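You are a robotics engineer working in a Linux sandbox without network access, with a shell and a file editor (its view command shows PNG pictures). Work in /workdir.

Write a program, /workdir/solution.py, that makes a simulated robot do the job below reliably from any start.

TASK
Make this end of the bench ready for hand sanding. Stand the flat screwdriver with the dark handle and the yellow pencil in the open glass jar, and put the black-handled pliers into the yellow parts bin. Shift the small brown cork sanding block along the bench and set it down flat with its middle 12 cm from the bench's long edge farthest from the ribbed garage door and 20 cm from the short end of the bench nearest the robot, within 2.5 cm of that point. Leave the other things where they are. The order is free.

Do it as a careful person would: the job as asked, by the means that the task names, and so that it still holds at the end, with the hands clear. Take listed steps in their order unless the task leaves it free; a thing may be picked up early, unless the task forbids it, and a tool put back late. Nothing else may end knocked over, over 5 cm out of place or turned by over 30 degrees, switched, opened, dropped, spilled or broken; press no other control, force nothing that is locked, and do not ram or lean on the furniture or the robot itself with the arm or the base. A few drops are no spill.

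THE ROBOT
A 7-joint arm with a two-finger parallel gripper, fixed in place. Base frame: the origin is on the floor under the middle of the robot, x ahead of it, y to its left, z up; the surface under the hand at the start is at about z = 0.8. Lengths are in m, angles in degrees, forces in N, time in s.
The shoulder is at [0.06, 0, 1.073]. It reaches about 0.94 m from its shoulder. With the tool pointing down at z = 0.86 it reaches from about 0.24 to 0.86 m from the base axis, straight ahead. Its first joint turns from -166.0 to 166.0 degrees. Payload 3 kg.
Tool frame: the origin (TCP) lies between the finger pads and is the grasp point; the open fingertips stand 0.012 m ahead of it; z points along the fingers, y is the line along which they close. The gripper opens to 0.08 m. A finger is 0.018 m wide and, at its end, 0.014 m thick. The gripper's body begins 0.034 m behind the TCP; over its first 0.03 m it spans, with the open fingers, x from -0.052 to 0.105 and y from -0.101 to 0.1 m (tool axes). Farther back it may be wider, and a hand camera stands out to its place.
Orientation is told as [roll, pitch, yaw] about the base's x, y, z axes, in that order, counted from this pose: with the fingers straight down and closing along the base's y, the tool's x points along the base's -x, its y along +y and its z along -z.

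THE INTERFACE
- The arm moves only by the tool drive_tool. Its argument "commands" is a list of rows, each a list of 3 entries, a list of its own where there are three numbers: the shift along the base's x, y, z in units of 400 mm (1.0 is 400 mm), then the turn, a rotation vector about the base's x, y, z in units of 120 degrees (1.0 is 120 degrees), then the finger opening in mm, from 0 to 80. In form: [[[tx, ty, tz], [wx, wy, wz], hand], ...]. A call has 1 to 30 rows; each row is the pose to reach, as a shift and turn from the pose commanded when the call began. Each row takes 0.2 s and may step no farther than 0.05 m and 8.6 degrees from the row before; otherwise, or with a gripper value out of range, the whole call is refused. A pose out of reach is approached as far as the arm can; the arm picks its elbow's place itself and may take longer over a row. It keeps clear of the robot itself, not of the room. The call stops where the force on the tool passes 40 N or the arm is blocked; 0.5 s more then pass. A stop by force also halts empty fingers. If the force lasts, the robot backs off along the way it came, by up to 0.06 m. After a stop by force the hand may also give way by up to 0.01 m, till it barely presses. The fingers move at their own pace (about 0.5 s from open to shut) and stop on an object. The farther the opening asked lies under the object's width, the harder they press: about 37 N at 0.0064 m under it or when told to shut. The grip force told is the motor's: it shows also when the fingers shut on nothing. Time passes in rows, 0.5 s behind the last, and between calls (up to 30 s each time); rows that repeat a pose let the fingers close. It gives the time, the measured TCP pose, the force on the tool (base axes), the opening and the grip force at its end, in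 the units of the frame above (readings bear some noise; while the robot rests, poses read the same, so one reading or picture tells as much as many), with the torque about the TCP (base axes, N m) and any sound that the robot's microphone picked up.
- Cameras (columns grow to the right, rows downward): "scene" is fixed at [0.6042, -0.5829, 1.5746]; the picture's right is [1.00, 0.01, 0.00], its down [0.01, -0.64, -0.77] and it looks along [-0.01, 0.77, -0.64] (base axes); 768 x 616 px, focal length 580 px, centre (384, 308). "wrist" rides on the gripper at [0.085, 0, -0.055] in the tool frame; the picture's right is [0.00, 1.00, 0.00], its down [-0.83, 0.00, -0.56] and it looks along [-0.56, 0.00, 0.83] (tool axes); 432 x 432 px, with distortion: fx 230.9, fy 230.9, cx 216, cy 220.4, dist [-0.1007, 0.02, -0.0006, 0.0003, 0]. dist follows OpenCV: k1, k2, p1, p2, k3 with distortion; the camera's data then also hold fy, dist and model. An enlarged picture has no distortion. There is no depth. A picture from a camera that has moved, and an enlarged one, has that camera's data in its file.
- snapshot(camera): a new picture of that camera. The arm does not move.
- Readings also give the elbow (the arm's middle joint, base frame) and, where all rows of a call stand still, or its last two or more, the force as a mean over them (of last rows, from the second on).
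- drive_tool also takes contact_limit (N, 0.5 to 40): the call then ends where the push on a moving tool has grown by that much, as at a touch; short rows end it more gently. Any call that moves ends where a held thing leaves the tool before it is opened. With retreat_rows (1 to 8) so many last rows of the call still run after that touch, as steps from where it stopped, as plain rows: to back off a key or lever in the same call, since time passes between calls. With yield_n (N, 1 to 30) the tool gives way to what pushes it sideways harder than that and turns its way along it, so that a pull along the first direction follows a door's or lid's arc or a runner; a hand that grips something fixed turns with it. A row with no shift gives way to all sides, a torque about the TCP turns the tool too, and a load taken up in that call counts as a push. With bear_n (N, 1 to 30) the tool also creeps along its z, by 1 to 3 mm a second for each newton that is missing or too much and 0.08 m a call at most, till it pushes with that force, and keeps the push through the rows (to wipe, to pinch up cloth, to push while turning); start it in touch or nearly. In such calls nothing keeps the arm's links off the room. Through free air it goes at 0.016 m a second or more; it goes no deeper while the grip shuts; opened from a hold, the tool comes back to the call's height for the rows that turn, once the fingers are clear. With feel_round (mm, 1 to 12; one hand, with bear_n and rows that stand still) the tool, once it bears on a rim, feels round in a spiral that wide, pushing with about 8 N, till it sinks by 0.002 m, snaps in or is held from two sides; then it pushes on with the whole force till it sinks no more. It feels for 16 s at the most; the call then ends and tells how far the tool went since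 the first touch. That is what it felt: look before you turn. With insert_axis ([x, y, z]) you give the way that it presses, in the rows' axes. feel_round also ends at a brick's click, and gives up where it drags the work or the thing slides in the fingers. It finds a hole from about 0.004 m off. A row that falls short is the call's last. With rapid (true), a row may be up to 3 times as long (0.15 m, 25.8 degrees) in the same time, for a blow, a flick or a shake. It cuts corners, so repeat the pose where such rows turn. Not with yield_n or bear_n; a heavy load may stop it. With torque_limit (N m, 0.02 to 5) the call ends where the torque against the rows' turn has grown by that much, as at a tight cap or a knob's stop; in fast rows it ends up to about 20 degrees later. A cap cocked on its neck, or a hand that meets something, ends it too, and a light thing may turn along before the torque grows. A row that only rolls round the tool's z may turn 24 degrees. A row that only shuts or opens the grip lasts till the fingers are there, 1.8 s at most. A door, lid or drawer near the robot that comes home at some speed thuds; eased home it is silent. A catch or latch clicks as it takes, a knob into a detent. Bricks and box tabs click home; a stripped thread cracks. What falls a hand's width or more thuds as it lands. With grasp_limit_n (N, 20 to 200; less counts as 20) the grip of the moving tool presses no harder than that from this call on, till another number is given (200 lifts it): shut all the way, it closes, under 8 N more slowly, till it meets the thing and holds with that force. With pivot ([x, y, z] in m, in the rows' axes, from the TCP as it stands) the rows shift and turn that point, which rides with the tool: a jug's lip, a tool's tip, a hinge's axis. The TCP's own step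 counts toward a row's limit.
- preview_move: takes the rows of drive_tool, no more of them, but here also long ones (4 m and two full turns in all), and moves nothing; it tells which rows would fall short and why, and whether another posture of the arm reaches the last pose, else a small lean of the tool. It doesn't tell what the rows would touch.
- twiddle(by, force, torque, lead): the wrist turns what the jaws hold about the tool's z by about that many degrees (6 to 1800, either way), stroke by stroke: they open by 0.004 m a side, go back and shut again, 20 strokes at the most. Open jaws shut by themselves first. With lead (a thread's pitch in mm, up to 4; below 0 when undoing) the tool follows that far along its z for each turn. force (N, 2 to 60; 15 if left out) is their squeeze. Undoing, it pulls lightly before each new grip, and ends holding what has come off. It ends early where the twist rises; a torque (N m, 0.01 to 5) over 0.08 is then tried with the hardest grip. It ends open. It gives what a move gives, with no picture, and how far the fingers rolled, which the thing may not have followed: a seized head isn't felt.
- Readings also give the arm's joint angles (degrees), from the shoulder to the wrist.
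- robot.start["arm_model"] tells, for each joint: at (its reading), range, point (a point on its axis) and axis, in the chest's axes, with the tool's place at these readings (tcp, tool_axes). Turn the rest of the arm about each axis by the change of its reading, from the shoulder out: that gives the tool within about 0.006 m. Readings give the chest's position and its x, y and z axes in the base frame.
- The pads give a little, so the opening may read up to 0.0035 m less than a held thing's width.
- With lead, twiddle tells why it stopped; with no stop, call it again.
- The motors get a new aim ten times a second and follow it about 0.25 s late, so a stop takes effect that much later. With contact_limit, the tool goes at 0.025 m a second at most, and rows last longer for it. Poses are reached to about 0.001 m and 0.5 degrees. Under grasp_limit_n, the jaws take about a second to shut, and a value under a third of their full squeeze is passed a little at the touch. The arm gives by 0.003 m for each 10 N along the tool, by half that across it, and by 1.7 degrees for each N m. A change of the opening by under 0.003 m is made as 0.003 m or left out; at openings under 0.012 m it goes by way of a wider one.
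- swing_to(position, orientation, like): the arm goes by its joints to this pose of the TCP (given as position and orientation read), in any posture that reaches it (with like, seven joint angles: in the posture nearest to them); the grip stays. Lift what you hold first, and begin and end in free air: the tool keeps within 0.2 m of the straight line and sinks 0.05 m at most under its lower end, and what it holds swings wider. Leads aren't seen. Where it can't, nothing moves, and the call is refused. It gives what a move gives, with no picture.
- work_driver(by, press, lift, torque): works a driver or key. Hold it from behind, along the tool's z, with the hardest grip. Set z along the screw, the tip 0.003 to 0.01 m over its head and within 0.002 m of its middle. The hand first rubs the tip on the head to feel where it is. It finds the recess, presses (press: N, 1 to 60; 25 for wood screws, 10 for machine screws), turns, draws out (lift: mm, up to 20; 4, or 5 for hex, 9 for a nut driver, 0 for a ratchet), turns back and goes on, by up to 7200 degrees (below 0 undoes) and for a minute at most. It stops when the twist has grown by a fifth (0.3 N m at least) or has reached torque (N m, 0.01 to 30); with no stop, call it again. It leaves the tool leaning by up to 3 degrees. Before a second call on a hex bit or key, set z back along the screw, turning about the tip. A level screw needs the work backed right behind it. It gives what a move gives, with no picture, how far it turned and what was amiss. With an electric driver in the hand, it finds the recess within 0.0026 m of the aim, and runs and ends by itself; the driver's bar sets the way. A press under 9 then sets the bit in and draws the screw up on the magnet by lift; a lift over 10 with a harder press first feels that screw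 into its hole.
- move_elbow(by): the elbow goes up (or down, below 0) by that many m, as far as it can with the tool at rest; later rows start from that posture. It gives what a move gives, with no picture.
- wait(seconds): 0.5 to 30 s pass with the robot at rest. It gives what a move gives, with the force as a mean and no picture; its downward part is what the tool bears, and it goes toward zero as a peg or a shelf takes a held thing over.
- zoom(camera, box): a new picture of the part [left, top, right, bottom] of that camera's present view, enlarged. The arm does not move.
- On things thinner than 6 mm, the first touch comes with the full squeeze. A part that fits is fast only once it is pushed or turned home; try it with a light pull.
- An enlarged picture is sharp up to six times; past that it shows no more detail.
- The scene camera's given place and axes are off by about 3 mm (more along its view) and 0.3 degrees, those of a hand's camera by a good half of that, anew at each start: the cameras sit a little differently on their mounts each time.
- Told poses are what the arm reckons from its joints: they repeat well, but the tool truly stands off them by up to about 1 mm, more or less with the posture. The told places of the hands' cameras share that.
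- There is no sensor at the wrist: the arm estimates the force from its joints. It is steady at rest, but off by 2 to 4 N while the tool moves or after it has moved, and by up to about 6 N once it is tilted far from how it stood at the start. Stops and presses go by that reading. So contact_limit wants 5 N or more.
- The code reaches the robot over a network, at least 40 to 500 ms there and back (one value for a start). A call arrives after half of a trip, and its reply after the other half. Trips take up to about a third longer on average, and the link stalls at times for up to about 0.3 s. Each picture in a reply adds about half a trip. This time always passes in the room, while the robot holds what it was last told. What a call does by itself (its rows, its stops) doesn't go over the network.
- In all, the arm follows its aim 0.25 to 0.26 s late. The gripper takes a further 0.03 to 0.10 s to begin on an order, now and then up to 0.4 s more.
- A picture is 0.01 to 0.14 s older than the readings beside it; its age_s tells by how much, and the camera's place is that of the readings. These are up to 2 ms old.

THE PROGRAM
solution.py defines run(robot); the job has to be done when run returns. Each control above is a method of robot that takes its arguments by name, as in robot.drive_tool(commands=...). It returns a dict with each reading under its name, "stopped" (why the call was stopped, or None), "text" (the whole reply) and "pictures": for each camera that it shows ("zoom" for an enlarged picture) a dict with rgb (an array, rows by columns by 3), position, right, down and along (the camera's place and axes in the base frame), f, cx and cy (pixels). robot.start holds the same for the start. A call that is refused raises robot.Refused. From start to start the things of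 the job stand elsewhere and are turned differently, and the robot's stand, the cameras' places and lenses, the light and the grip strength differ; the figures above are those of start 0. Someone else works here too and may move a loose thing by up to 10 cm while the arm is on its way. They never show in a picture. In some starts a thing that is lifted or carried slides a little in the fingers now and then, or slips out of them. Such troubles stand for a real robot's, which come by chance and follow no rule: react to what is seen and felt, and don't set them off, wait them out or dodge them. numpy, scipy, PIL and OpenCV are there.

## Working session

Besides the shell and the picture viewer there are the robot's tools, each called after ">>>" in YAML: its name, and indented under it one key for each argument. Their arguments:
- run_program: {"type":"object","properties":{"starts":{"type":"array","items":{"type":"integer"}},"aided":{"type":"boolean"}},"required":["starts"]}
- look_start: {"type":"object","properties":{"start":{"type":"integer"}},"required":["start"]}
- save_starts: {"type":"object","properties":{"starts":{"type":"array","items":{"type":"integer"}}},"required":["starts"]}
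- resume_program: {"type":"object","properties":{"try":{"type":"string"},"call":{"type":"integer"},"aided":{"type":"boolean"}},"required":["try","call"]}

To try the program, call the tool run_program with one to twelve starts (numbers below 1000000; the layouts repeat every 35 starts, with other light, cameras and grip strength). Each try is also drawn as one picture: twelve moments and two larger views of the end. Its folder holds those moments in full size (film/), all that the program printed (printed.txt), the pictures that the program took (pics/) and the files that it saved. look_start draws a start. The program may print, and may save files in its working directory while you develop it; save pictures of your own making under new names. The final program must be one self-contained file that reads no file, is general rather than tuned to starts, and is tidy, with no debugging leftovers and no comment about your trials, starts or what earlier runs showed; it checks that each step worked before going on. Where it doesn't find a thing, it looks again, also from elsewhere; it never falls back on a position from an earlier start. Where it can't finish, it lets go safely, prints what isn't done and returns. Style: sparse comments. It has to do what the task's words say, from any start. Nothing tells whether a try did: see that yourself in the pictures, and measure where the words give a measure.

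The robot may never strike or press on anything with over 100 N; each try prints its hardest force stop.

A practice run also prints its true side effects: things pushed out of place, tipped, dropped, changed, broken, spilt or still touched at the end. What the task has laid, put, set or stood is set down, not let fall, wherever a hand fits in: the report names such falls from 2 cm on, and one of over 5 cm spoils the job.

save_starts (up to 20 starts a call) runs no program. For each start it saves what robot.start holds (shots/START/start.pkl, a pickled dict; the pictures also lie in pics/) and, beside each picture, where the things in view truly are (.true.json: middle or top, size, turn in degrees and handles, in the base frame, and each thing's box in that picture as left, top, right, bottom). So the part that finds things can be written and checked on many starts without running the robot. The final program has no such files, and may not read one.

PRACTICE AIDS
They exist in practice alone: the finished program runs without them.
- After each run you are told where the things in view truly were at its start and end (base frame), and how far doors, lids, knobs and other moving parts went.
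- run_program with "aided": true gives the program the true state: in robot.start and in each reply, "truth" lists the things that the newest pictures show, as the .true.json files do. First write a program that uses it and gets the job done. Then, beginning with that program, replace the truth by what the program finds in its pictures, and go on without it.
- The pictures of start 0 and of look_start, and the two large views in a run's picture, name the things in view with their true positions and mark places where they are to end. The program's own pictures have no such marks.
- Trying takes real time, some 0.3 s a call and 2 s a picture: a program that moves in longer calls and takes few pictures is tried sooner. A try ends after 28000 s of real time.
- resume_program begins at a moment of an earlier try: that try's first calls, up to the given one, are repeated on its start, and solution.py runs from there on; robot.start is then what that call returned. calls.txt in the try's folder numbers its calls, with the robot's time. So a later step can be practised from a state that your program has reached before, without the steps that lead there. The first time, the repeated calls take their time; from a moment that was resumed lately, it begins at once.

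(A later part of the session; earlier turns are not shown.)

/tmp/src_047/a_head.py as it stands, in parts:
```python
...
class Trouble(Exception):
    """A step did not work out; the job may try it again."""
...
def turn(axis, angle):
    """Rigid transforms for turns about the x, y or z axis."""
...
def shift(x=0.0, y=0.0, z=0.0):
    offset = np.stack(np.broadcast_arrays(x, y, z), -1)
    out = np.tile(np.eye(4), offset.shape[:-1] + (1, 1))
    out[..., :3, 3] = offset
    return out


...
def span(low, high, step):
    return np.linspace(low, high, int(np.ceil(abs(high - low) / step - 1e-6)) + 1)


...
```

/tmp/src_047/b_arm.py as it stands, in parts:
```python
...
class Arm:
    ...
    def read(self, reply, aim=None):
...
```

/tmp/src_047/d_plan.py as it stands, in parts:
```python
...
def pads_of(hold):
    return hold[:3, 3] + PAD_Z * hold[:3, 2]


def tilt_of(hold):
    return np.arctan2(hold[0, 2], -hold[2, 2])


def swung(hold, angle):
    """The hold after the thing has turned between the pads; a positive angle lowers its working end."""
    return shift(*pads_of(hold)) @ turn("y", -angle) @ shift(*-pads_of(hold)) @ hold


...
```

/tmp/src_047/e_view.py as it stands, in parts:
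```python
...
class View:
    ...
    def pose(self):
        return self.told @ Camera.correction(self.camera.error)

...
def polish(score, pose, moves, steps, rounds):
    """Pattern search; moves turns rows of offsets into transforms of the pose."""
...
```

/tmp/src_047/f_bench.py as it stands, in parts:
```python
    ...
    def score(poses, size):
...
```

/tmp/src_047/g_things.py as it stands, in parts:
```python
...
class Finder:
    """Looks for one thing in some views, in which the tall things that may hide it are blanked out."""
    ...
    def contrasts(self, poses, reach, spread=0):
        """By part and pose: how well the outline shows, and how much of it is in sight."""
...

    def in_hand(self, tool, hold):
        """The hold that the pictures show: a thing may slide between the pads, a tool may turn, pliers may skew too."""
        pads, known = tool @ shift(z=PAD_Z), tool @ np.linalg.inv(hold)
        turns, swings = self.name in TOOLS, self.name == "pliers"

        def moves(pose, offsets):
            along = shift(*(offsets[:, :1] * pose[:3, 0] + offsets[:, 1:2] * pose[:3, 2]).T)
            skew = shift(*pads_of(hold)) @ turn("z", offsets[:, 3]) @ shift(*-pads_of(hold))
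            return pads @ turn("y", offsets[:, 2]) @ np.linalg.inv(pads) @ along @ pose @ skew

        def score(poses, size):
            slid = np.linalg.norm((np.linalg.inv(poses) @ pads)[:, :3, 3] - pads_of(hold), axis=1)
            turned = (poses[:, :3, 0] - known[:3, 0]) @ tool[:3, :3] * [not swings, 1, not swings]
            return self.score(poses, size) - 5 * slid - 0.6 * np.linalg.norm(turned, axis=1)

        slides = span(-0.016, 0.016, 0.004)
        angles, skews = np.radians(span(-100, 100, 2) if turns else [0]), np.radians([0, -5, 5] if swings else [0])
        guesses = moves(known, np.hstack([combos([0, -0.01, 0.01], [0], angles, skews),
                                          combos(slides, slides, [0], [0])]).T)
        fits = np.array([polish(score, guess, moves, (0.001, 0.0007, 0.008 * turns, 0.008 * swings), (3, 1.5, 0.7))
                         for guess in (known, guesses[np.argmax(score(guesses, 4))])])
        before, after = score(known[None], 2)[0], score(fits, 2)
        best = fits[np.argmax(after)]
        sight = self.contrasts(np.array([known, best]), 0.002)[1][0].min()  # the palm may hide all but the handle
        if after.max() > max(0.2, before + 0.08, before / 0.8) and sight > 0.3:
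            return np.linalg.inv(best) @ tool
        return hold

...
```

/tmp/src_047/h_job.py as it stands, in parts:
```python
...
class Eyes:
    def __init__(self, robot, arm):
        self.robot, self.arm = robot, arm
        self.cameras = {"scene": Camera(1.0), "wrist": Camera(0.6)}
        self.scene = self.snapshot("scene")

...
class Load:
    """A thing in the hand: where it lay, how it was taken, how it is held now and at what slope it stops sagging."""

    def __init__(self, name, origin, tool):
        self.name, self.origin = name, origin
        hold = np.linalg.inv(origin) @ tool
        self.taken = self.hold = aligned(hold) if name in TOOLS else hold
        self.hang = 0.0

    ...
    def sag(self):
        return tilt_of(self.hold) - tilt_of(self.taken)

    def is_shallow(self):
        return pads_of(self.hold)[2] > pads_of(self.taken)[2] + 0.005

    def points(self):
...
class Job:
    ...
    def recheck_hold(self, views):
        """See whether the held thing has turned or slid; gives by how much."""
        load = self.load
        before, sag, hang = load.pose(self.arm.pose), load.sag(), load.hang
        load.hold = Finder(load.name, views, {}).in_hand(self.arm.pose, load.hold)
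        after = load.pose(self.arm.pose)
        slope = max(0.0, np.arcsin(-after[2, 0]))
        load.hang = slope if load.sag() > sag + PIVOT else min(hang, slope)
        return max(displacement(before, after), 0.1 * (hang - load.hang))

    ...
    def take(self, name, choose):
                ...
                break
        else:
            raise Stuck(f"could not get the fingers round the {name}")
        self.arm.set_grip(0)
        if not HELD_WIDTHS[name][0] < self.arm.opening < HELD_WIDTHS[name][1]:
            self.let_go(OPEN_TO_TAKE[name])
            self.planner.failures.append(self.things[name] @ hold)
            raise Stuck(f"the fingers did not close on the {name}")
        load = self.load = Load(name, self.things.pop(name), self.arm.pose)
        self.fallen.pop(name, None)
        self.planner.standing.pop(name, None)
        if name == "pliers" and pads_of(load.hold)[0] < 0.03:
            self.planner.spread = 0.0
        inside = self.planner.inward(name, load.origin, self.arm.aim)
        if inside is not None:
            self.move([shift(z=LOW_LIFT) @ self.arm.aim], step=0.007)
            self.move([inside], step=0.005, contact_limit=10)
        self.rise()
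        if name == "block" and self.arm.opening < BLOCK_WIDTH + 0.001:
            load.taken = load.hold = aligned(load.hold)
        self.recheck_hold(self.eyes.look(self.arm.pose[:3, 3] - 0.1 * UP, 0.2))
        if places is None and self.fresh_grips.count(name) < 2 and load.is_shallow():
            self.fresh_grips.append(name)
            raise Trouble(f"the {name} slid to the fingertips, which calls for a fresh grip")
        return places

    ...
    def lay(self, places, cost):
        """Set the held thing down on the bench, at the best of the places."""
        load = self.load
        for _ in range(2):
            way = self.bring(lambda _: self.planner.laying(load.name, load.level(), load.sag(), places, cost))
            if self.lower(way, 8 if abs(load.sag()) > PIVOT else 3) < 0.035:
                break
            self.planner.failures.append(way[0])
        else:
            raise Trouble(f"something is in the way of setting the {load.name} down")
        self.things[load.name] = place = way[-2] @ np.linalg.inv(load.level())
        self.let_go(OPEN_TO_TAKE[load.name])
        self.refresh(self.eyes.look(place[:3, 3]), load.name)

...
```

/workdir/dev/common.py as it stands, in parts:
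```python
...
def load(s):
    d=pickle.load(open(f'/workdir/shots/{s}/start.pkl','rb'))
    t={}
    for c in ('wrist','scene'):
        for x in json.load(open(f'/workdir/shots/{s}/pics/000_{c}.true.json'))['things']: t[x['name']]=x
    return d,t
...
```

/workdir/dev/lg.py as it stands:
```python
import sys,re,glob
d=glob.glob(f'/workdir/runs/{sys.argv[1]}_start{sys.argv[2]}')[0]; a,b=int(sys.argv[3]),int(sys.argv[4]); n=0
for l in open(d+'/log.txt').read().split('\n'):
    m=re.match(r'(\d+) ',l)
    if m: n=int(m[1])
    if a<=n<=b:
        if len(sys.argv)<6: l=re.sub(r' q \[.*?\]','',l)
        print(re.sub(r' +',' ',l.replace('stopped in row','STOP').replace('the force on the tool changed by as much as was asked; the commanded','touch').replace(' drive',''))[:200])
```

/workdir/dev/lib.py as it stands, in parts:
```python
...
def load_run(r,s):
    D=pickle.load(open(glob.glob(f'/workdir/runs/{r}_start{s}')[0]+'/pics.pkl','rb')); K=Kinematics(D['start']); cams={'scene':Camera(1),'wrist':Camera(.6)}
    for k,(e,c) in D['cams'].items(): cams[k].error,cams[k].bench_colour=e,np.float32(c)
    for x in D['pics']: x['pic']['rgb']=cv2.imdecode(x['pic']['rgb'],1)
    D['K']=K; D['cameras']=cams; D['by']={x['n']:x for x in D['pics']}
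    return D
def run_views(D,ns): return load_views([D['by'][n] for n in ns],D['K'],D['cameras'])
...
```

>>> run_program:
  starts: [103,113,121,135,151,169,179,108,145,154]
  aided: true

```text
start 103: the program ran to its end; ended at 4 s after 3 calls; force stops 0; side effects: none; picture: runs/052_start103/film.png
truly, at the start (base frame, m): flat screwdriver middle [0.114, 0.619, 0.813], turned -123.0 degrees; brush jar middle [0.459, 0.831, 0.879], turned 51.0 degrees; pencil middle [0.239, 0.659, 0.804], turned -77.0 degrees; pliers middle [0.049, 0.333, 0.808], turned -63.0 degrees; parts bin middle [0.681, 0.508, 0.862], turned -58.0 degrees; sanding block middle [0.115, 0.836, 0.815], turned -90.0 degrees; sheet sander switch middle [0.281, 0.387, 0.969], slid to 0.0 (shut 0.0, open 0.01); sheet sander middle [0.275, 0.38, 0.883], turned 52.0 degrees
truly, at the end (base frame, m): flat screwdriver middle [0.114, 0.619, 0.813], turned -123.0 degrees; brush jar middle [0.459, 0.831, 0.879], turned 51.0 degrees; pencil middle [0.239, 0.659, 0.804], turned -77.0 degrees; pliers middle [0.049, 0.333, 0.808], turned -63.0 degrees; parts bin middle [0.681, 0.508, 0.862], turned -58.0 degrees; sanding block middle [0.115, 0.836, 0.815], turned -90.0 degrees; sheet sander switch middle [0.281, 0.387, 0.969], slid to 0.0 (shut 0.0, open 0.01); sheet sander middle [0.275, 0.38, 0.883], turned 52.0 degrees
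truly, parts that move: sheet sander switch slides from 0 (shut) to 10 (open) mm: 0 at the start, 0 to 0 on the way, 0 at the end
GRIP [20.9, 20.1, 20.3]

start 113: the program ran to its end; ended at 4 s after 3 calls; force stops 0; side effects: none; picture: runs/052_start113/film.png
truly, at the start (base frame, m): flat screwdriver middle [0.447, 0.357, 0.813], turned -168.0 degrees; brush jar middle [0.819, 0.24, 0.879], turned 95.0 degrees; pencil middle [0.564, 0.297, 0.804], turned -122.0 degrees; pliers middle [0.282, 0.218, 0.808], turned -144.0 degrees; parts bin middle [0.737, -0.082, 0.862], turned 56.0 degrees; sanding block middle [0.523, 0.518, 0.815], turned -135.0 degrees; bench top top [1.244, 0.792, 0.8], turned -135.0 degrees; sheet sander switch middle [0.402, 0.075, 0.969], slid to 0.0 (shut 0.0, open 0.01); sheet sander middle [0.393, 0.074, 0.883], turned 7.0 degrees
truly, at the end (base frame, m): flat screwdriver middle [0.447, 0.357, 0.813], turned -168.0 degrees; brush jar middle [0.819, 0.24, 0.879], turned 95.0 degrees; pencil middle [0.564, 0.297, 0.804], turned -122.0 degrees; pliers middle [0.282, 0.218, 0.808], turned -144.0 degrees; parts bin middle [0.737, -0.082, 0.862], turned 56.0 degrees; sanding block middle [0.523, 0.518, 0.815], turned -135.0 degrees; bench top top [1.244, 0.792, 0.8], turned -135.0 degrees; sheet sander switch middle [0.402, 0.075, 0.969], slid to 0.0 (shut 0.0, open 0.01); sheet sander middle [0.393, 0.074, 0.883], turned 7.0 degrees
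truly, parts that move: sheet sander switch slides from 0 (shut) to 10 (open) mm: 0 at the start, 0 to 0 on the way, 0 at the end
GRIP [17.9, 17.8, 17.9]

start 121: the program ran to its end; ended at 4 s after 3 calls; force stops 0; side effects: none; picture: runs/052_start121/film.png
truly, at the start (base frame, m): flat screwdriver middle [0.376, -0.208, 0.813], turned -168.0 degrees; brush jar middle [0.718, -0.3, 0.879], turned -115.0 degrees; pencil middle [0.494, -0.269, 0.804], turned -122.0 degrees; pliers middle [0.157, -0.394, 0.808], turned 29.0 degrees; parts bin middle [0.723, -0.597, 0.862], turned 34.0 degrees; sanding block middle [0.488, -0.085, 0.815], turned -135.0 degrees; sheet sander switch middle [0.331, -0.49, 0.969], slid to 0.0 (shut 0.0, open 0.01); sheet sander middle [0.322, -0.492, 0.883], turned 7.0 degrees; rear paper clamp middle [0.259, -0.475, 0.819], turned to -0.0 degrees (shut 0.0, open 70.0); front paper clamp middle [0.439, -0.453, 0.819], turned to -0.0 degrees (shut 0.0, open 70.0)
truly, at the end (base frame, m): flat screwdriver middle [0.376, -0.208, 0.813], turned -168.0 degrees; brush jar middle [0.718, -0.3, 0.879], turned -115.0 degrees; pencil middle [0.494, -0.269, 0.804], turned -122.0 degrees; pliers middle [0.157, -0.394, 0.808], turned 29.0 degrees; parts bin middle [0.723, -0.597, 0.862], turned 34.0 degrees; sanding block middle [0.488, -0.085, 0.815], turned -135.0 degrees; bench top top [1.174, 0.226, 0.8], turned -135.0 degrees; sheet sander switch middle [0.331, -0.49, 0.969], slid to 0.0 (shut 0.0, open 0.01); sheet sander middle [0.322, -0.492, 0.883], turned 7.0 degrees; rear paper clamp middle [0.259, -0.475, 0.819], turned to -0.0 degrees (shut 0.0, open 70.0); front paper clamp middle [0.439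, -0.453, 0.819], turned to -0.0 degrees (shut 0.0, open 70.0)
truly, parts that move: sheet sander switch slides from 0 (shut) to 10 (open) mm: 0 at the start, 0 to 0 on the way, 0 at the end; rear paper clamp turns from 0 (shut) to 70 (open) degrees: -0 at the start, -0 to -0 on the way, -0 at the end; front paper clamp turns from 0 (shut) to 70 (open) degrees: -0 at the start, -0 to -0 on the way, -0 at the end
GRIP [26.6, 26.4, 26.8]

start 135: the program ran to its end; ended at 6 s after 3 calls; force stops 0; side effects: none; picture: runs/052_start135/film.png
truly, at the start (base frame, m): flat screwdriver middle [0.569, 0.236, 0.813], turned 147.0 degrees; brush jar middle [0.743, -0.174, 0.879], turned -123.0 degrees; pencil middle [0.609, 0.111, 0.804], turned -167.0 degrees; pliers middle [0.325, 0.364, 0.808], turned -21.0 degrees; parts bin middle [0.382, -0.219, 0.862], turned -6.0 degrees; sanding block middle [0.592, 0.369, 0.815], turned 180.0 degrees; bench top top [1.44, -0.021, 0.8], turned 180.0 degrees; sheet sander switch middle [0.337, 0.069, 0.969], slid to 0.0 (shut 0.0, open 0.01); sheet sander middle [0.33, 0.074, 0.883], turned -38.0 degrees; rear paper clamp middle [0.297, 0.13, 0.819], turned to -0.0 degrees (shut 0.0, open 70.0)
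truly, at the end (base frame, m): flat screwdriver middle [0.569, 0.236, 0.813], turned 147.0 degrees; brush jar middle [0.743, -0.174, 0.879], turned -123.0 degrees; pencil middle [0.609, 0.111, 0.804], turned -167.0 degrees; pliers middle [0.325, 0.364, 0.808], turned -21.0 degrees; parts bin middle [0.382, -0.219, 0.862], turned -6.0 degrees; sanding block middle [0.592, 0.369, 0.815], turned 180.0 degrees; sheet sander switch middle [0.337, 0.069, 0.969], slid to 0.0 (shut 0.0, open 0.01); sheet sander middle [0.33, 0.074, 0.883], turned -38.0 degrees; rear paper clamp middle [0.297, 0.13, 0.819], turned to -0.0 degrees (shut 0.0, open 70.0)
truly, parts that move: sheet sander switch slides from 0 (shut) to 10 (open) mm: 0 at the start, 0 to 0 on the way, 0 at the end; rear paper clamp turns from 0 (shut) to 70 (open) degrees: -0 at the start, -0 to -0 on the way, -0 at the end
GRIP [17.1, 17.1, 17.2]

start 151: the program ran to its end; ended at 4 s after 3 calls; force stops 0; side effects: none; picture: runs/052_start151/film.png
truly, at the start (base frame, m): flat screwdriver middle [0.527, -0.012, 0.813], turned -78.0 degrees; brush jar middle [0.471, 0.249, 0.879], turned 39.0 degrees; pencil middle [0.587, 0.105, 0.804], turned -32.0 degrees; pliers middle [0.674, -0.256, 0.808], turned 92.0 degrees; parts bin middle [0.723, 0.293, 0.862], turned -71.0 degrees; sanding block middle [0.425, -0.094, 0.815], turned -45.0 degrees; bench top top [0.092, 0.785, 0.8], turned -45.0 degrees
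truly, at the end (base frame, m): flat screwdriver middle [0.527, -0.012, 0.813], turned -78.0 degrees; brush jar middle [0.471, 0.249, 0.879], turned 39.0 degrees; pencil middle [0.587, 0.105, 0.804], turned -32.0 degrees; pliers middle [0.674, -0.256, 0.808], turned 92.0 degrees; parts bin middle [0.723, 0.293, 0.862], turned -71.0 degrees; sanding block middle [0.425, -0.094, 0.815], turned -45.0 degrees; bench top top [0.092, 0.785, 0.8], turned -45.0 degrees
GRIP [20.3, 20.2, 20.2]

start 169: the program ran to its end; ended at 4 s after 3 calls; force stops 0; side effects: none; picture: runs/052_start169/film.png
truly, at the start (base frame, m): flat screwdriver middle [0.518, 0.428, 0.813], turned -168.0 degrees; brush jar middle [0.769, 0.451, 0.879], turned -101.0 degrees; pencil middle [0.635, 0.368, 0.804], turned -122.0 degrees; pliers middle [0.216, 0.327, 0.808], turned 42.0 degrees; parts bin middle [0.8, 0.036, 0.862], turned -59.0 degrees; sanding block middle [0.58, 0.639, 0.815], turned -135.0 degrees; sheet sander switch middle [0.473, 0.146, 0.969], slid to 0.0 (shut 0.0, open 0.01); sheet sander middle [0.464, 0.145, 0.883], turned 7.0 degrees; rear paper clamp middle [0.401, 0.161, 0.819], turned to -0.0 degrees (shut 0.0, open 70.0); front paper clamp middle [0.58, 0.183, 0.819], turned to -0.0 degrees (shut 0.0, open 70.0)
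truly, at the end (base frame, m): flat screwdriver middle [0.518, 0.428, 0.813], turned -168.0 degrees; brush jar middle [0.769, 0.451, 0.879], turned -101.0 degrees; pencil middle [0.635, 0.368, 0.804], turned -122.0 degrees; pliers middle [0.216, 0.327, 0.808], turned 42.0 degrees; parts bin middle [0.8, 0.036, 0.862], turned -59.0 degrees; sanding block middle [0.58, 0.639, 0.815], turned -135.0 degrees; bench top top [1.315, 0.863, 0.8], turned -135.0 degrees; sheet sander switch middle [0.473, 0.146, 0.969], slid to 0.0 (shut 0.0, open 0.01); sheet sander middle [0.464, 0.145, 0.883], turned 7.0 degrees; rear paper clamp middle [0.401, 0.161, 0.819], turned to -0.0 degrees (shut 0.0, open 70.0); front paper clamp middle [0.58, 0.183, 0.819], turned to -0.0 degrees (shut 0.0, open 70.0)
truly, parts that move: sheet sander switch slides from 0 (shut) to 10 (open) mm: 0 at the start, 0 to 0 on the way, 0 at the end; rear paper clamp turns from 0 (shut) to 70 (open) degrees: -0 at the start, -0 to -0 on the way, -0 at the end; front paper clamp turns from 0 (shut) to 70 (open) degrees: -0 at the start, -0 to -0 on the way, -0 at the end
GRIP [21.0, 21.6, 21.4]

start 179: the program ran to its end; ended at 5 s after 3 calls; force stops 0; side effects: none; picture: runs/052_start179/film.png
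truly, at the start (base frame, m): flat screwdriver middle [0.164, 0.569, 0.813], turned -123.0 degrees; brush jar middle [0.472, 0.743, 0.879], turned -22.0 degrees; pencil middle [0.289, 0.609, 0.804], turned -77.0 degrees; pliers middle [0.062, 0.285, 0.808], turned -103.0 degrees; parts bin middle [0.68, 0.424, 0.862], turned 174.0 degrees; sanding block middle [0.36, 0.731, 0.815], turned -90.0 degrees; bench top top [0.42, 1.44, 0.8], turned -90.0 degrees
truly, at the end (base frame, m): flat screwdriver middle [0.164, 0.569, 0.813], turned -123.0 degrees; brush jar middle [0.472, 0.743, 0.879], turned -22.0 degrees; pencil middle [0.289, 0.609, 0.804], turned -77.0 degrees; pliers middle [0.062, 0.285, 0.808], turned -103.0 degrees; parts bin middle [0.68, 0.424, 0.862], turned 174.0 degrees; sanding block middle [0.36, 0.731, 0.815], turned -90.0 degrees; bench top top [0.42, 1.44, 0.8], turned -90.0 degrees
GRIP [16.3, 17.0, 16.7]

start 108: the program ran to its end; ended at 4 s after 3 calls; force stops 0; side effects: none; picture: runs/052_start108/film.png
truly, at the start (base frame, m): flat screwdriver middle [0.562, -0.048, 0.813], turned -78.0 degrees; brush jar middle [0.628, 0.297, 0.879], turned 36.0 degrees; pencil middle [0.622, 0.07, 0.804], turned -32.0 degrees; pliers middle [0.627, -0.229, 0.808], turned -149.0 degrees; parts bin middle [0.901, 0.196, 0.862], turned -153.0 degrees; sanding block middle [0.364, -0.005, 0.815], turned -45.0 degrees; bench top top [0.127, 0.75, 0.8], turned -45.0 degrees
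truly, at the end (base frame, m): flat screwdriver middle [0.562, -0.048, 0.813], turned -78.0 degrees; brush jar middle [0.628, 0.297, 0.879], turned 36.0 degrees; pencil middle [0.622, 0.07, 0.804], turned -32.0 degrees; pliers middle [0.627, -0.229, 0.808], turned -149.0 degrees; parts bin middle [0.901, 0.196, 0.862], turned -153.0 degrees; sanding block middle [0.364, -0.005, 0.815], turned -45.0 degrees; bench top top [0.127, 0.75, 0.8], turned -45.0 degrees
GRIP [16.4, 16.3, 16.5]

start 145: the program ran to its end; ended at 4 s after 3 calls; force stops 0; side effects: none; picture: runs/052_start145/film.png
truly, at the start (base frame, m): flat screwdriver middle [0.589, 0.216, 0.813], turned -168.0 degrees; brush jar middle [0.867, 0.003, 0.879], turned -143.0 degrees; pencil middle [0.706, 0.156, 0.804], turned -122.0 degrees; pliers middle [0.345, 0.113, 0.808], turned 101.0 degrees; parts bin middle [0.813, -0.266, 0.862], turned 11.0 degrees; sanding block middle [0.599, 0.4, 0.815], turned -135.0 degrees; bench top top [1.386, 0.651, 0.8], turned -135.0 degrees
truly, at the end (base frame, m): flat screwdriver middle [0.589, 0.216, 0.813], turned -168.0 degrees; brush jar middle [0.867, 0.003, 0.879], turned -143.0 degrees; pencil middle [0.706, 0.156, 0.804], turned -122.0 degrees; pliers middle [0.345, 0.113, 0.808], turned 101.0 degrees; parts bin middle [0.813, -0.266, 0.862], turned 11.0 degrees; sanding block middle [0.599, 0.4, 0.815], turned -135.0 degrees
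GRIP [28.7, 28.9, 28.6]

start 154: the program ran to its end; ended at 4 s after 3 calls; force stops 0; side effects: none; picture: runs/052_start154/film.png
truly, at the start (base frame, m): flat screwdriver middle [0.42, 0.235, 0.813], turned -78.0 degrees; brush jar middle [0.434, 0.482, 0.879], turned -134.0 degrees; pencil middle [0.481, 0.352, 0.804], turned -32.0 degrees; pliers middle [0.544, -0.009, 0.808], turned 175.0 degrees; parts bin middle [0.605, 0.559, 0.862], turned -145.0 degrees; sanding block middle [0.273, 0.412, 0.815], turned -45.0 degrees; bench top top [-0.014, 1.032, 0.8], turned -45.0 degrees; long mitred rail middle [0.281, 0.586, 0.819], turned 43.0 degrees
truly, at the end (base frame, m): flat screwdriver middle [0.42, 0.235, 0.813], turned -78.0 degrees; brush jar middle [0.434, 0.482, 0.879], turned -134.0 degrees; pencil middle [0.481, 0.352, 0.804], turned -32.0 degrees; pliers middle [0.544, -0.009, 0.808], turned 175.0 degrees; parts bin middle [0.605, 0.559, 0.862], turned -145.0 degrees; sanding block middle [0.273, 0.412, 0.815], turned -45.0 degrees; bench top top [-0.014, 1.032, 0.8], turned -45.0 degrees; long mitred rail middle [0.281, 0.586, 0.819], turned 43.0 degrees
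GRIP [20.9, 20.3, 20.8]
```

```bash
cd /workdir && python - <<'E'
def sub(f,a,b):
    s=open(f).read(); assert s.count(a)==1,(f,a,s.count(a)); open(f,'w').write(s.replace(a,b))
h='src/h_job.py'
sub(h,'''    def __init__(self, name, origin, tool):
        self.name, self.origin = name, origin
''','''    def __init__(self, name, origin, tool, width):
        self.name, self.origin, self.width = name, origin, width
''')
sub(h,'''    def is_shallow(self):
        return pads_of(self.hold)[2] > pads_of(self.taken)[2] + 0.005
''','''    def is_loose(self, opening):
        """Whether the thing has slid to the fingertips, or the pliers have twisted and let the fingers close in."""
        twisted = self.name == "pliers" and opening < self.width - 0.001
        return twisted or pads_of(self.hold)[2] > pads_of(self.taken)[2] + 0.005
''')
sub(h,"Load(name, self.things.pop(name), self.arm.pose)","Load(name, self.things.pop(name), self.arm.pose, self.arm.opening)")
sub(h,"load.is_shallow():","load.is_loose(self.arm.opening):")
sub(h,"slid to the fingertips, which calls","slid in the fingers, which calls")
E
./build.sh; grep -rn "Load(" dev/*.py | head
```

```text
(no output)
```

>>> run_program:
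  starts: [179]
  aided: true

```text
start 179: the program ran to its end; ended at 740 s after 324 calls; force stops 0; side effects: bench pliers on the floor; picture: runs/053_start179/film.png
truly, at the start (base frame, m): flat screwdriver middle [0.164, 0.569, 0.813], turned -123.0 degrees; brush jar middle [0.472, 0.743, 0.879], turned -22.0 degrees; pencil middle [0.289, 0.609, 0.804], turned -77.0 degrees; pliers middle [0.062, 0.285, 0.808], turned -103.0 degrees; parts bin middle [0.68, 0.424, 0.862], turned 174.0 degrees; sanding block middle [0.36, 0.731, 0.815], turned -90.0 degrees; bench top top [0.42, 1.44, 0.8], turned -90.0 degrees
truly, at the end (base frame, m): flat screwdriver middle [0.473, 0.744, 0.903], turned 7.0 degrees; brush jar middle [0.472, 0.743, 0.879], turned -22.0 degrees; pencil middle [0.483, 0.757, 0.876], turned -26.0 degrees; pliers middle [0.255, 0.402, 0.008], turned -55.0 degrees; parts bin middle [0.68, 0.424, 0.862], turned 174.0 degrees; sanding block middle [0.119, 0.419, 0.815], turned 89.0 degrees; sheet sander switch middle [0.331, 0.337, 0.969], slid to 0.0 (shut 0.0, open 0.01); front paper clamp middle [0.381, 0.44, 0.819], turned to -0.0 degrees (shut 0.0, open 70.0); sheet sander middle [0.325, 0.33, 0.883], turned 52.0 degrees
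truly, parts that move: sheet sander switch slides from 0 (shut) to 10 (open) mm: 0 at the start, 0 to 0 on the way, 0 at the end; front paper clamp turns from 0 (shut) to 70 (open) degrees: -0 at the start, -0 to -0 on the way, -0 at the end; rear paper clamp turns from 0 (shut) to 70 (open) degrees: -0 at the start, -0 to -0 on the way, -0 at the end
pliers: the pliers slid in the fingers, which calls for a fresh grip
pliers: cannot see the pliers in the bin
pliers: cannot see the pliers in the bin
pliers: cannot see the pliers in the bin
pliers: cannot see the pliers in the bin
pliers: cannot see the pliers in the bin
pliers: cannot see the pliers in the bin
pliers: cannot see the pliers in the bin
Not done: the pliers.
```

```bash
cd /workdir/dev; python lg.py 053 179 80 112 q
```

```text
82 192.9 [0.084, 0.349, 0.828] q [43, 24, 39, 135, -9, 69, 16] F 0.2 op 0.0763 
83 195.4 [0.084, 0.35, 0.816] q [44, 26, 38, 135, -10, 68, 17] F 0.7 op 0.0762 STOP 9: touch pos 
84 196.3 [0.084, 0.349, 0.816] q [44, 26, 38, 135, -10, 68, 17] F -1.3 op 0.0763 
 see pliers [0.068 0.284 0.808] -105 err [ 6. -1.] [0.42]
87 200.9 [0.084, 0.349, 0.816] q [44, 26, 38, 135, -10, 68, 17] F -1.2 op 0.0546 
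88 202.3 [0.083, 0.349, 0.831] q [43, 23, 40, 135, -9, 69, 16] F -3.3 op 0.0544 pliers t7 inhand [38. 5. 59.] 
89 207.3 [0.154, 0.42, 0.831] q [44, 33, 34, 118, -15, 78, 14] F -1.7 op 0.0544 pliers t6 inhand [39. 5. 58.] 
90 208.7 [0.154, 0.42, 0.85] q [44, 30, 35, 118, -14, 80, 13] F -2.9 op 0.0544 pliers t14 inhand [33. 5. 63.] 
91 211.9 [0.155, 0.42, 1.097] q [39, 8, 40, 106, -2, 110, 5] F -3.4 op 0.0509 pliers t92 inhand [-57. 3. 56.] 
 hold pliers [45. 0. 52.] 42 -> [45. 0. 52.] 42
PRINT pliers: the pliers slid in the fingers, which calls for a fresh grip
== put_aside cpu 51
== lay cpu 51
94 214.3 [0.132, 0.407, 1.097] q [40, 4, 41, 110, -2, 109, 2] F -4.2 op 0.0506 pliers t92 inhand [-57. 4. 56.] 
 hold pliers [45. 0. 52.] 42 -> [45. 0. 52.] 42
97 221.7 [0.131, 0.407, 0.967] q [42, 14, 40, 120, -6, 92, 7] F 1.3 op 0.0506 pliers t92 inhand [-57. 4. 57.] STOP 9: touch pos 
98 223.2 [0.131, 0.407, 0.967] q [42, 14, 40, 120, -6, 92, 7] F 1.0 op 0.0506 pliers t92 inhand [-57. 4. 57.] 
 put pliers: cost 0 left 0.158
99 224.9 [0.13, 0.407, 0.985] q [41, 12, 41, 119, -5, 94, 6] F -2.9 op 0.0506 pliers t92 inhand [-57. 4. 56.] 
100 226.8 [0.131, 0.407, 1.097] q [40, 4, 41, 110, -2, 109, 2] F -3.2 op 0.0506 pliers t92 inhand [-57. 4. 56.] 
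101 228.7 [0.153, 0.399, 1.097] q [36, 3, 37, 111, 8, 108, 13] F -2.7 op 0.0506 pliers t91 inhand [-57. 4. 56.] 
 hold pliers [45. 0. 52.] 42 -> [45. 0. 52.] 42
104 236.0 [0.153, 0.399, 0.967] q [38, 12, 36, 121, 3, 90, 15] F -0.4 op 0.0506 pliers t91 inhand [-57. 4. 57.] STOP 9: touch pos 
105 237.5 [0.153, 0.399, 0.967] q [38, 12, 36, 121, 3, 90, 15] F -0.7 op 0.0506 pliers t91 inhand [-57. 4. 57.] 
 put pliers: cost 0 left 0.158
106 238.9 [0.153, 0.399, 0.985] q [37, 11, 37, 120, 4, 92, 14] F -3.8 op 0.0506 pliers t91 inhand [-56. 4. 57.] 
107 240.8 [0.153, 0.399, 1.097] q [36, 3, 37, 112, 8, 108, 13] F -4.3 op 0.0506 pliers t91 inhand [-57. 4. 57.] 
108 242.3 [0.084, 0.349, 1.097] q [40, -10, 40, 122, 8, 108, 2] F -3.7 op 0.0506 pliers t91 inhand [-57. 4. 56.] 
109 248.8 [0.084, 0.35, 0.967] q [41, 2, 42, 133, 4, 88, 7] F 1.0 op 0.0506 pliers t91 inhand [-57. 5. 57.] STOP 9: touch pos 
110 250.4 [0.084, 0.35, 0.967] q [41, 2, 42, 133, 4, 88, 7] F 0.1 op 0.0506 pliers t91 inhand [-56. 4. 58.] 
 put pliers: cost 0 left 0.155
 MOVED pliers [0.081, 0.354, 0.886] [-0.038, 0.397, 0.714] -23.0 152.0 tilt 57
111 252.2 [0.084, 0.35, 0.967] q [41, 2, 42, 133, 4, 88, 7] F 0.0 op 0.0755 
 MOVED pliers [-0.038, 0.397, 0.714] [0.256, 0.402, 0.01] 152.0 -55.0 tilt 176
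112 253.5 [0.084, 0.35, 0.981] q [41, 0, 42, 132, 5, 90, 6] F -1.6 op 0.0755 
```

```bash
cd /workdir/dev; cat > t_roll.py <<'E'
from lib import *
import sys
r,s=sys.argv[1].split(':'); D=load_run(r,s)
for n in eval(sys.argv[2]):
    x=D['by'][n]; V=run_views(D,[n,n+1]); hold=x['held'][1]; tool=x['pose']; f=Finder('pliers',V,{})
    print(n,x['opening'],x['truth']['pliers']['tilt'])
    for roll in (0,-.2,.2,-.4,.4):
        ang=np.radians(span(-20,110,2)); P=np.array([tool@np.linalg.inv(swung(hold,a))@turn('x',roll) for a in ang])
        sc=f.score(P,4); k=sc.argmax()
        def moves(pose,o): return pose@shift(o[:,0],0,o[:,1])@shift(*pads_of(hold))@turn('y',o[:,2])@turn('z',o[:,3])@shift(*-pads_of(hold))
        p=polish(f.score,P[k],moves,(.001,.0007,.008,.008),(3,1.5,.7))
        print('  roll',roll,'known',f.score(P[10:11],2).round(2),f.contrasts(P[10:11],.002)[1].ravel().round(1),'best',round(np.degrees(ang[k])),sc[k].round(2),'fit',f.score(p[None],2).round(2),[c.ravel().round(2) for c in f.contrasts(p[None],.002)],'slope',round(np.degrees(np.arcsin(-p[2,0]))))
E
python t_roll.py 053:179 "[92,95,102]"
```

```text
92 0.0509 92
  roll 0 known [0.01] [1.6 2.4] best 108 0.12 fit [0.1] [array([0.11, 0.02]), array([0.43, 2.4 ])] slope 74
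  roll -0.2 known [0.01] [1.6 2.4] best 108 0.13 fit [0.13] [array([0.2 , 0.01]), array([0.39, 2.4 ])] slope 70
  roll 0.2 known [0.01] [1.6 2.4] best 88 0.25 fit [0.17] [array([0.18, 0.17]), array([0.73, 2.4 ])] slope 89
  roll -0.4 known [0.01] [1.6 2.4] best 110 0.11 fit [0.16] [array([0.26, 0.01]), array([0.24, 2.4 ])] slope 75
  roll 0.4 known [0.01] [1.7 2.4] best 90 0.25 fit [0.26] [array([0.31, 0.15]), array([0.84, 2.4 ])] slope 88
95 0.0506 92
  roll 0 known [0.02] [1.6 2.4] best 108 0.11 fit [0.12] [array([0.17, 0.05]), array([0.51, 2.4 ])] slope 70
  roll -0.2 known [0.02] [1.6 2.4] best 108 0.14 fit [0.11] [array([0.16, 0.  ]), array([0.47, 2.4 ])] slope 71
  roll 0.2 known [0.01] [1.6 2.4] best 88 0.24 fit [0.18] [array([0.18, 0.14]), array([0.71, 2.4 ])] slope 89
  roll -0.4 known [0.02] [1.6 2.4] best 110 0.11 fit [0.12] [array([0.15, 0.08]), array([0.36, 2.4 ])] slope 73
  roll 0.4 known [0.02] [1.7 2.4] best 90 0.23 fit [0.27] [array([0.31, 0.15]), array([0.81, 2.4 ])] slope 87
102 0.0506 91
  roll 0 known [0.02] [1.6 2.4] best 100 0.15 fit [0.12] [array([ 0.19, -0.02]), array([0.3, 2.4])] slope 76
  roll -0.2 known [0.02] [1.6 2.4] best 106 0.1 fit [0.19] [array([0.24, 0.08]), array([0.3, 2.4])] slope 76
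  roll 0.2 known [0.02] [1.6 2.4] best 84 0.24 fit [0.15] [array([0.22, 0.07]), array([0.56, 2.4 ])] slope 86
  roll -0.4 known [0.01] [1.6 2.4] best 70 0.06 fit [0.09] [array([0.13, 0.04]), array([0.86, 2.4 ])] slope 75
  roll 0.4 known [0.02] [1.7 2.4] best 86 0.44 fit [0.47] [array([0.69, 0.1 ]), array([0.54, 2.4 ])] slope 87
```

```bash
cd /workdir && python - <<'E'
def sub(f,a,b):
    s=open(f).read(); assert s.count(a)==1,(f,a,s.count(a)); open(f,'w').write(s.replace(a,b))
h='src/h_job.py'; g='src/g_things.py'
sub(h,'''    def is_loose(self, opening):
        """Whether the thing has slid to the fingertips, or the pliers have twisted and let the fingers close in."""
        twisted = self.name == "pliers" and opening < self.width - 0.001
        return twisted or pads_of(self.hold)[2] > pads_of(self.taken)[2] + 0.005
''','''    def twist(self, opening):
        """The angle by which the pliers have rolled between the pads, told by how far the fingers have closed in."""
        narrowing = (self.name == "pliers") * (self.width - opening)
        return np.arccos(1 - narrowing / 0.041) if narrowing > 0.001 else 0.0

    def is_loose(self, opening):
        return self.twist(opening) > 0 or pads_of(self.hold)[2] > pads_of(self.taken)[2] + 0.005

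    def touch_down(self, tool):
        """Take an early touch to mean that the nose of the pliers hangs lower than was seen."""
        lever, height = PLIERS.reach - pads_of(self.hold)[0], pads_of(tool)[2] - BENCH_Z
        if self.name == "pliers" and max(0.12, height - 0.02) < lever:
            self.hold = swung(self.hold, np.arcsin(min(1, height / lever)) + np.arcsin(self.pose(tool)[2, 0]))
''')
sub(h,"in_hand(self.arm.pose, load.hold)","in_hand(self.arm.pose, load.hold, load.twist(self.arm.opening))")
sub(h,'''                break
            self.planner.failures.append(way[0])
        else:
            raise Trouble(f"something is in the way of setting''','''                break
            self.planner.failures.append(way[0])
            load.touch_down(self.arm.pose)
        else:
            raise Trouble(f"something is in the way of setting''')
sub(g,"def in_hand(self, tool, hold):","def in_hand(self, tool, hold, twist):")
sub(g,'''            return self.score(poses, size) - 5 * slid - 0.6 * np.linalg.norm(turned, axis=1)
''','''            seen = np.max([self.score(poses @ turn("x", roll), size) for roll in {0, -twist, twist}], 0)
            return seen - 5 * slid - 0.6 * np.linalg.norm(turned, axis=1)
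''')
E
./build.sh; cd dev; python - <<'E'
from lib import *
D=load_run('053',179)
for n in (92,95,102):
    x=D['by'][n]; V=run_views(D,[n,n+1]); hold=x['held'][1]; tool=x['pose']
    L=Load('pliers',tool@np.linalg.inv(hold),tool,.0546); tw=L.twist(x['opening'])
    h=Finder('pliers',V,{}).in_hand(tool,hold,tw); print(n,tw,np.degrees(tilt_of(h)-tilt_of(hold)),pads_of(h),pads_of(hold))
    t2=tool.copy(); t2[2,3]=.967; L.touch_down(t2); print(np.degrees(L.sag()))
E
```

```text
92 0.42810015772703364 88.7494368096604 [-7.35736095e-02 -6.32615027e-17  3.12724710e-03] [-6.57736095e-02  4.40457133e-20  6.20724710e-03]
89.89969664147279
95 0.4453985739914744 89.6325449208034 [-7.27744735e-02 -7.19930882e-05  2.56724710e-03] [-6.57736095e-02  4.40457133e-20  6.20724710e-03]
89.80087344798551
102 0.4453985739914744 91.3451211761724 [-6.70743171e-02 -8.00751571e-05  1.09724710e-03] [-6.57736095e-02  4.40457133e-20  6.20724710e-03]
90.29934841311332
```

>>> run_program:
  starts: [179]
  aided: true

```text
start 179: the program ran to its end; ended at 735 s after 342 calls; force stops 0; side effects: none; picture: runs/054_start179/film.png
truly, at the start (base frame, m): flat screwdriver middle [0.164, 0.569, 0.813], turned -123.0 degrees; brush jar middle [0.472, 0.743, 0.879], turned -22.0 degrees; pencil middle [0.289, 0.609, 0.804], turned -77.0 degrees; pliers middle [0.062, 0.285, 0.808], turned -103.0 degrees; parts bin middle [0.68, 0.424, 0.862], turned 174.0 degrees; sanding block middle [0.36, 0.731, 0.815], turned -90.0 degrees; bench top top [0.42, 1.44, 0.8], turned -90.0 degrees
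truly, at the end (base frame, m): flat screwdriver middle [0.473, 0.744, 0.903], turned 2.0 degrees; brush jar middle [0.472, 0.743, 0.879], turned -22.0 degrees; pencil middle [0.483, 0.757, 0.876], turned -30.0 degrees; pliers middle [0.666, 0.41, 0.812], turned 97.0 degrees; parts bin middle [0.68, 0.425, 0.862], turned 174.0 degrees; sanding block middle [0.119, 0.42, 0.815], turned -90.0 degrees; bench top top [0.42, 1.44, 0.8], turned -90.0 degrees; sheet sander switch middle [0.331, 0.337, 0.969], slid to 0.0 (shut 0.0, open 0.01); rear paper clamp middle [0.27, 0.297, 0.819], turned to -0.0 degrees (shut 0.0, open 70.0); sheet sander middle [0.325, 0.33, 0.883], turned 52.0 degrees; front paper clamp middle [0.381, 0.44, 0.819], turned to -0.0 degrees (shut 0.0, open 70.0)
truly, parts that move: sheet sander switch slides from 0 (shut) to 10 (open) mm: 0 at the start, 0 to 0 on the way, 0 at the end; front paper clamp turns from 0 (shut) to 70 (open) degrees: -0 at the start, -0 to -0 on the way, -0 at the end; rear paper clamp turns from 0 (shut) to 70 (open) degrees: -0 at the start, -0 to -0 on the way, -0 at the end
pliers: the pliers slipped out of the fingers
pliers: something is in the way of setting the pliers down
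```

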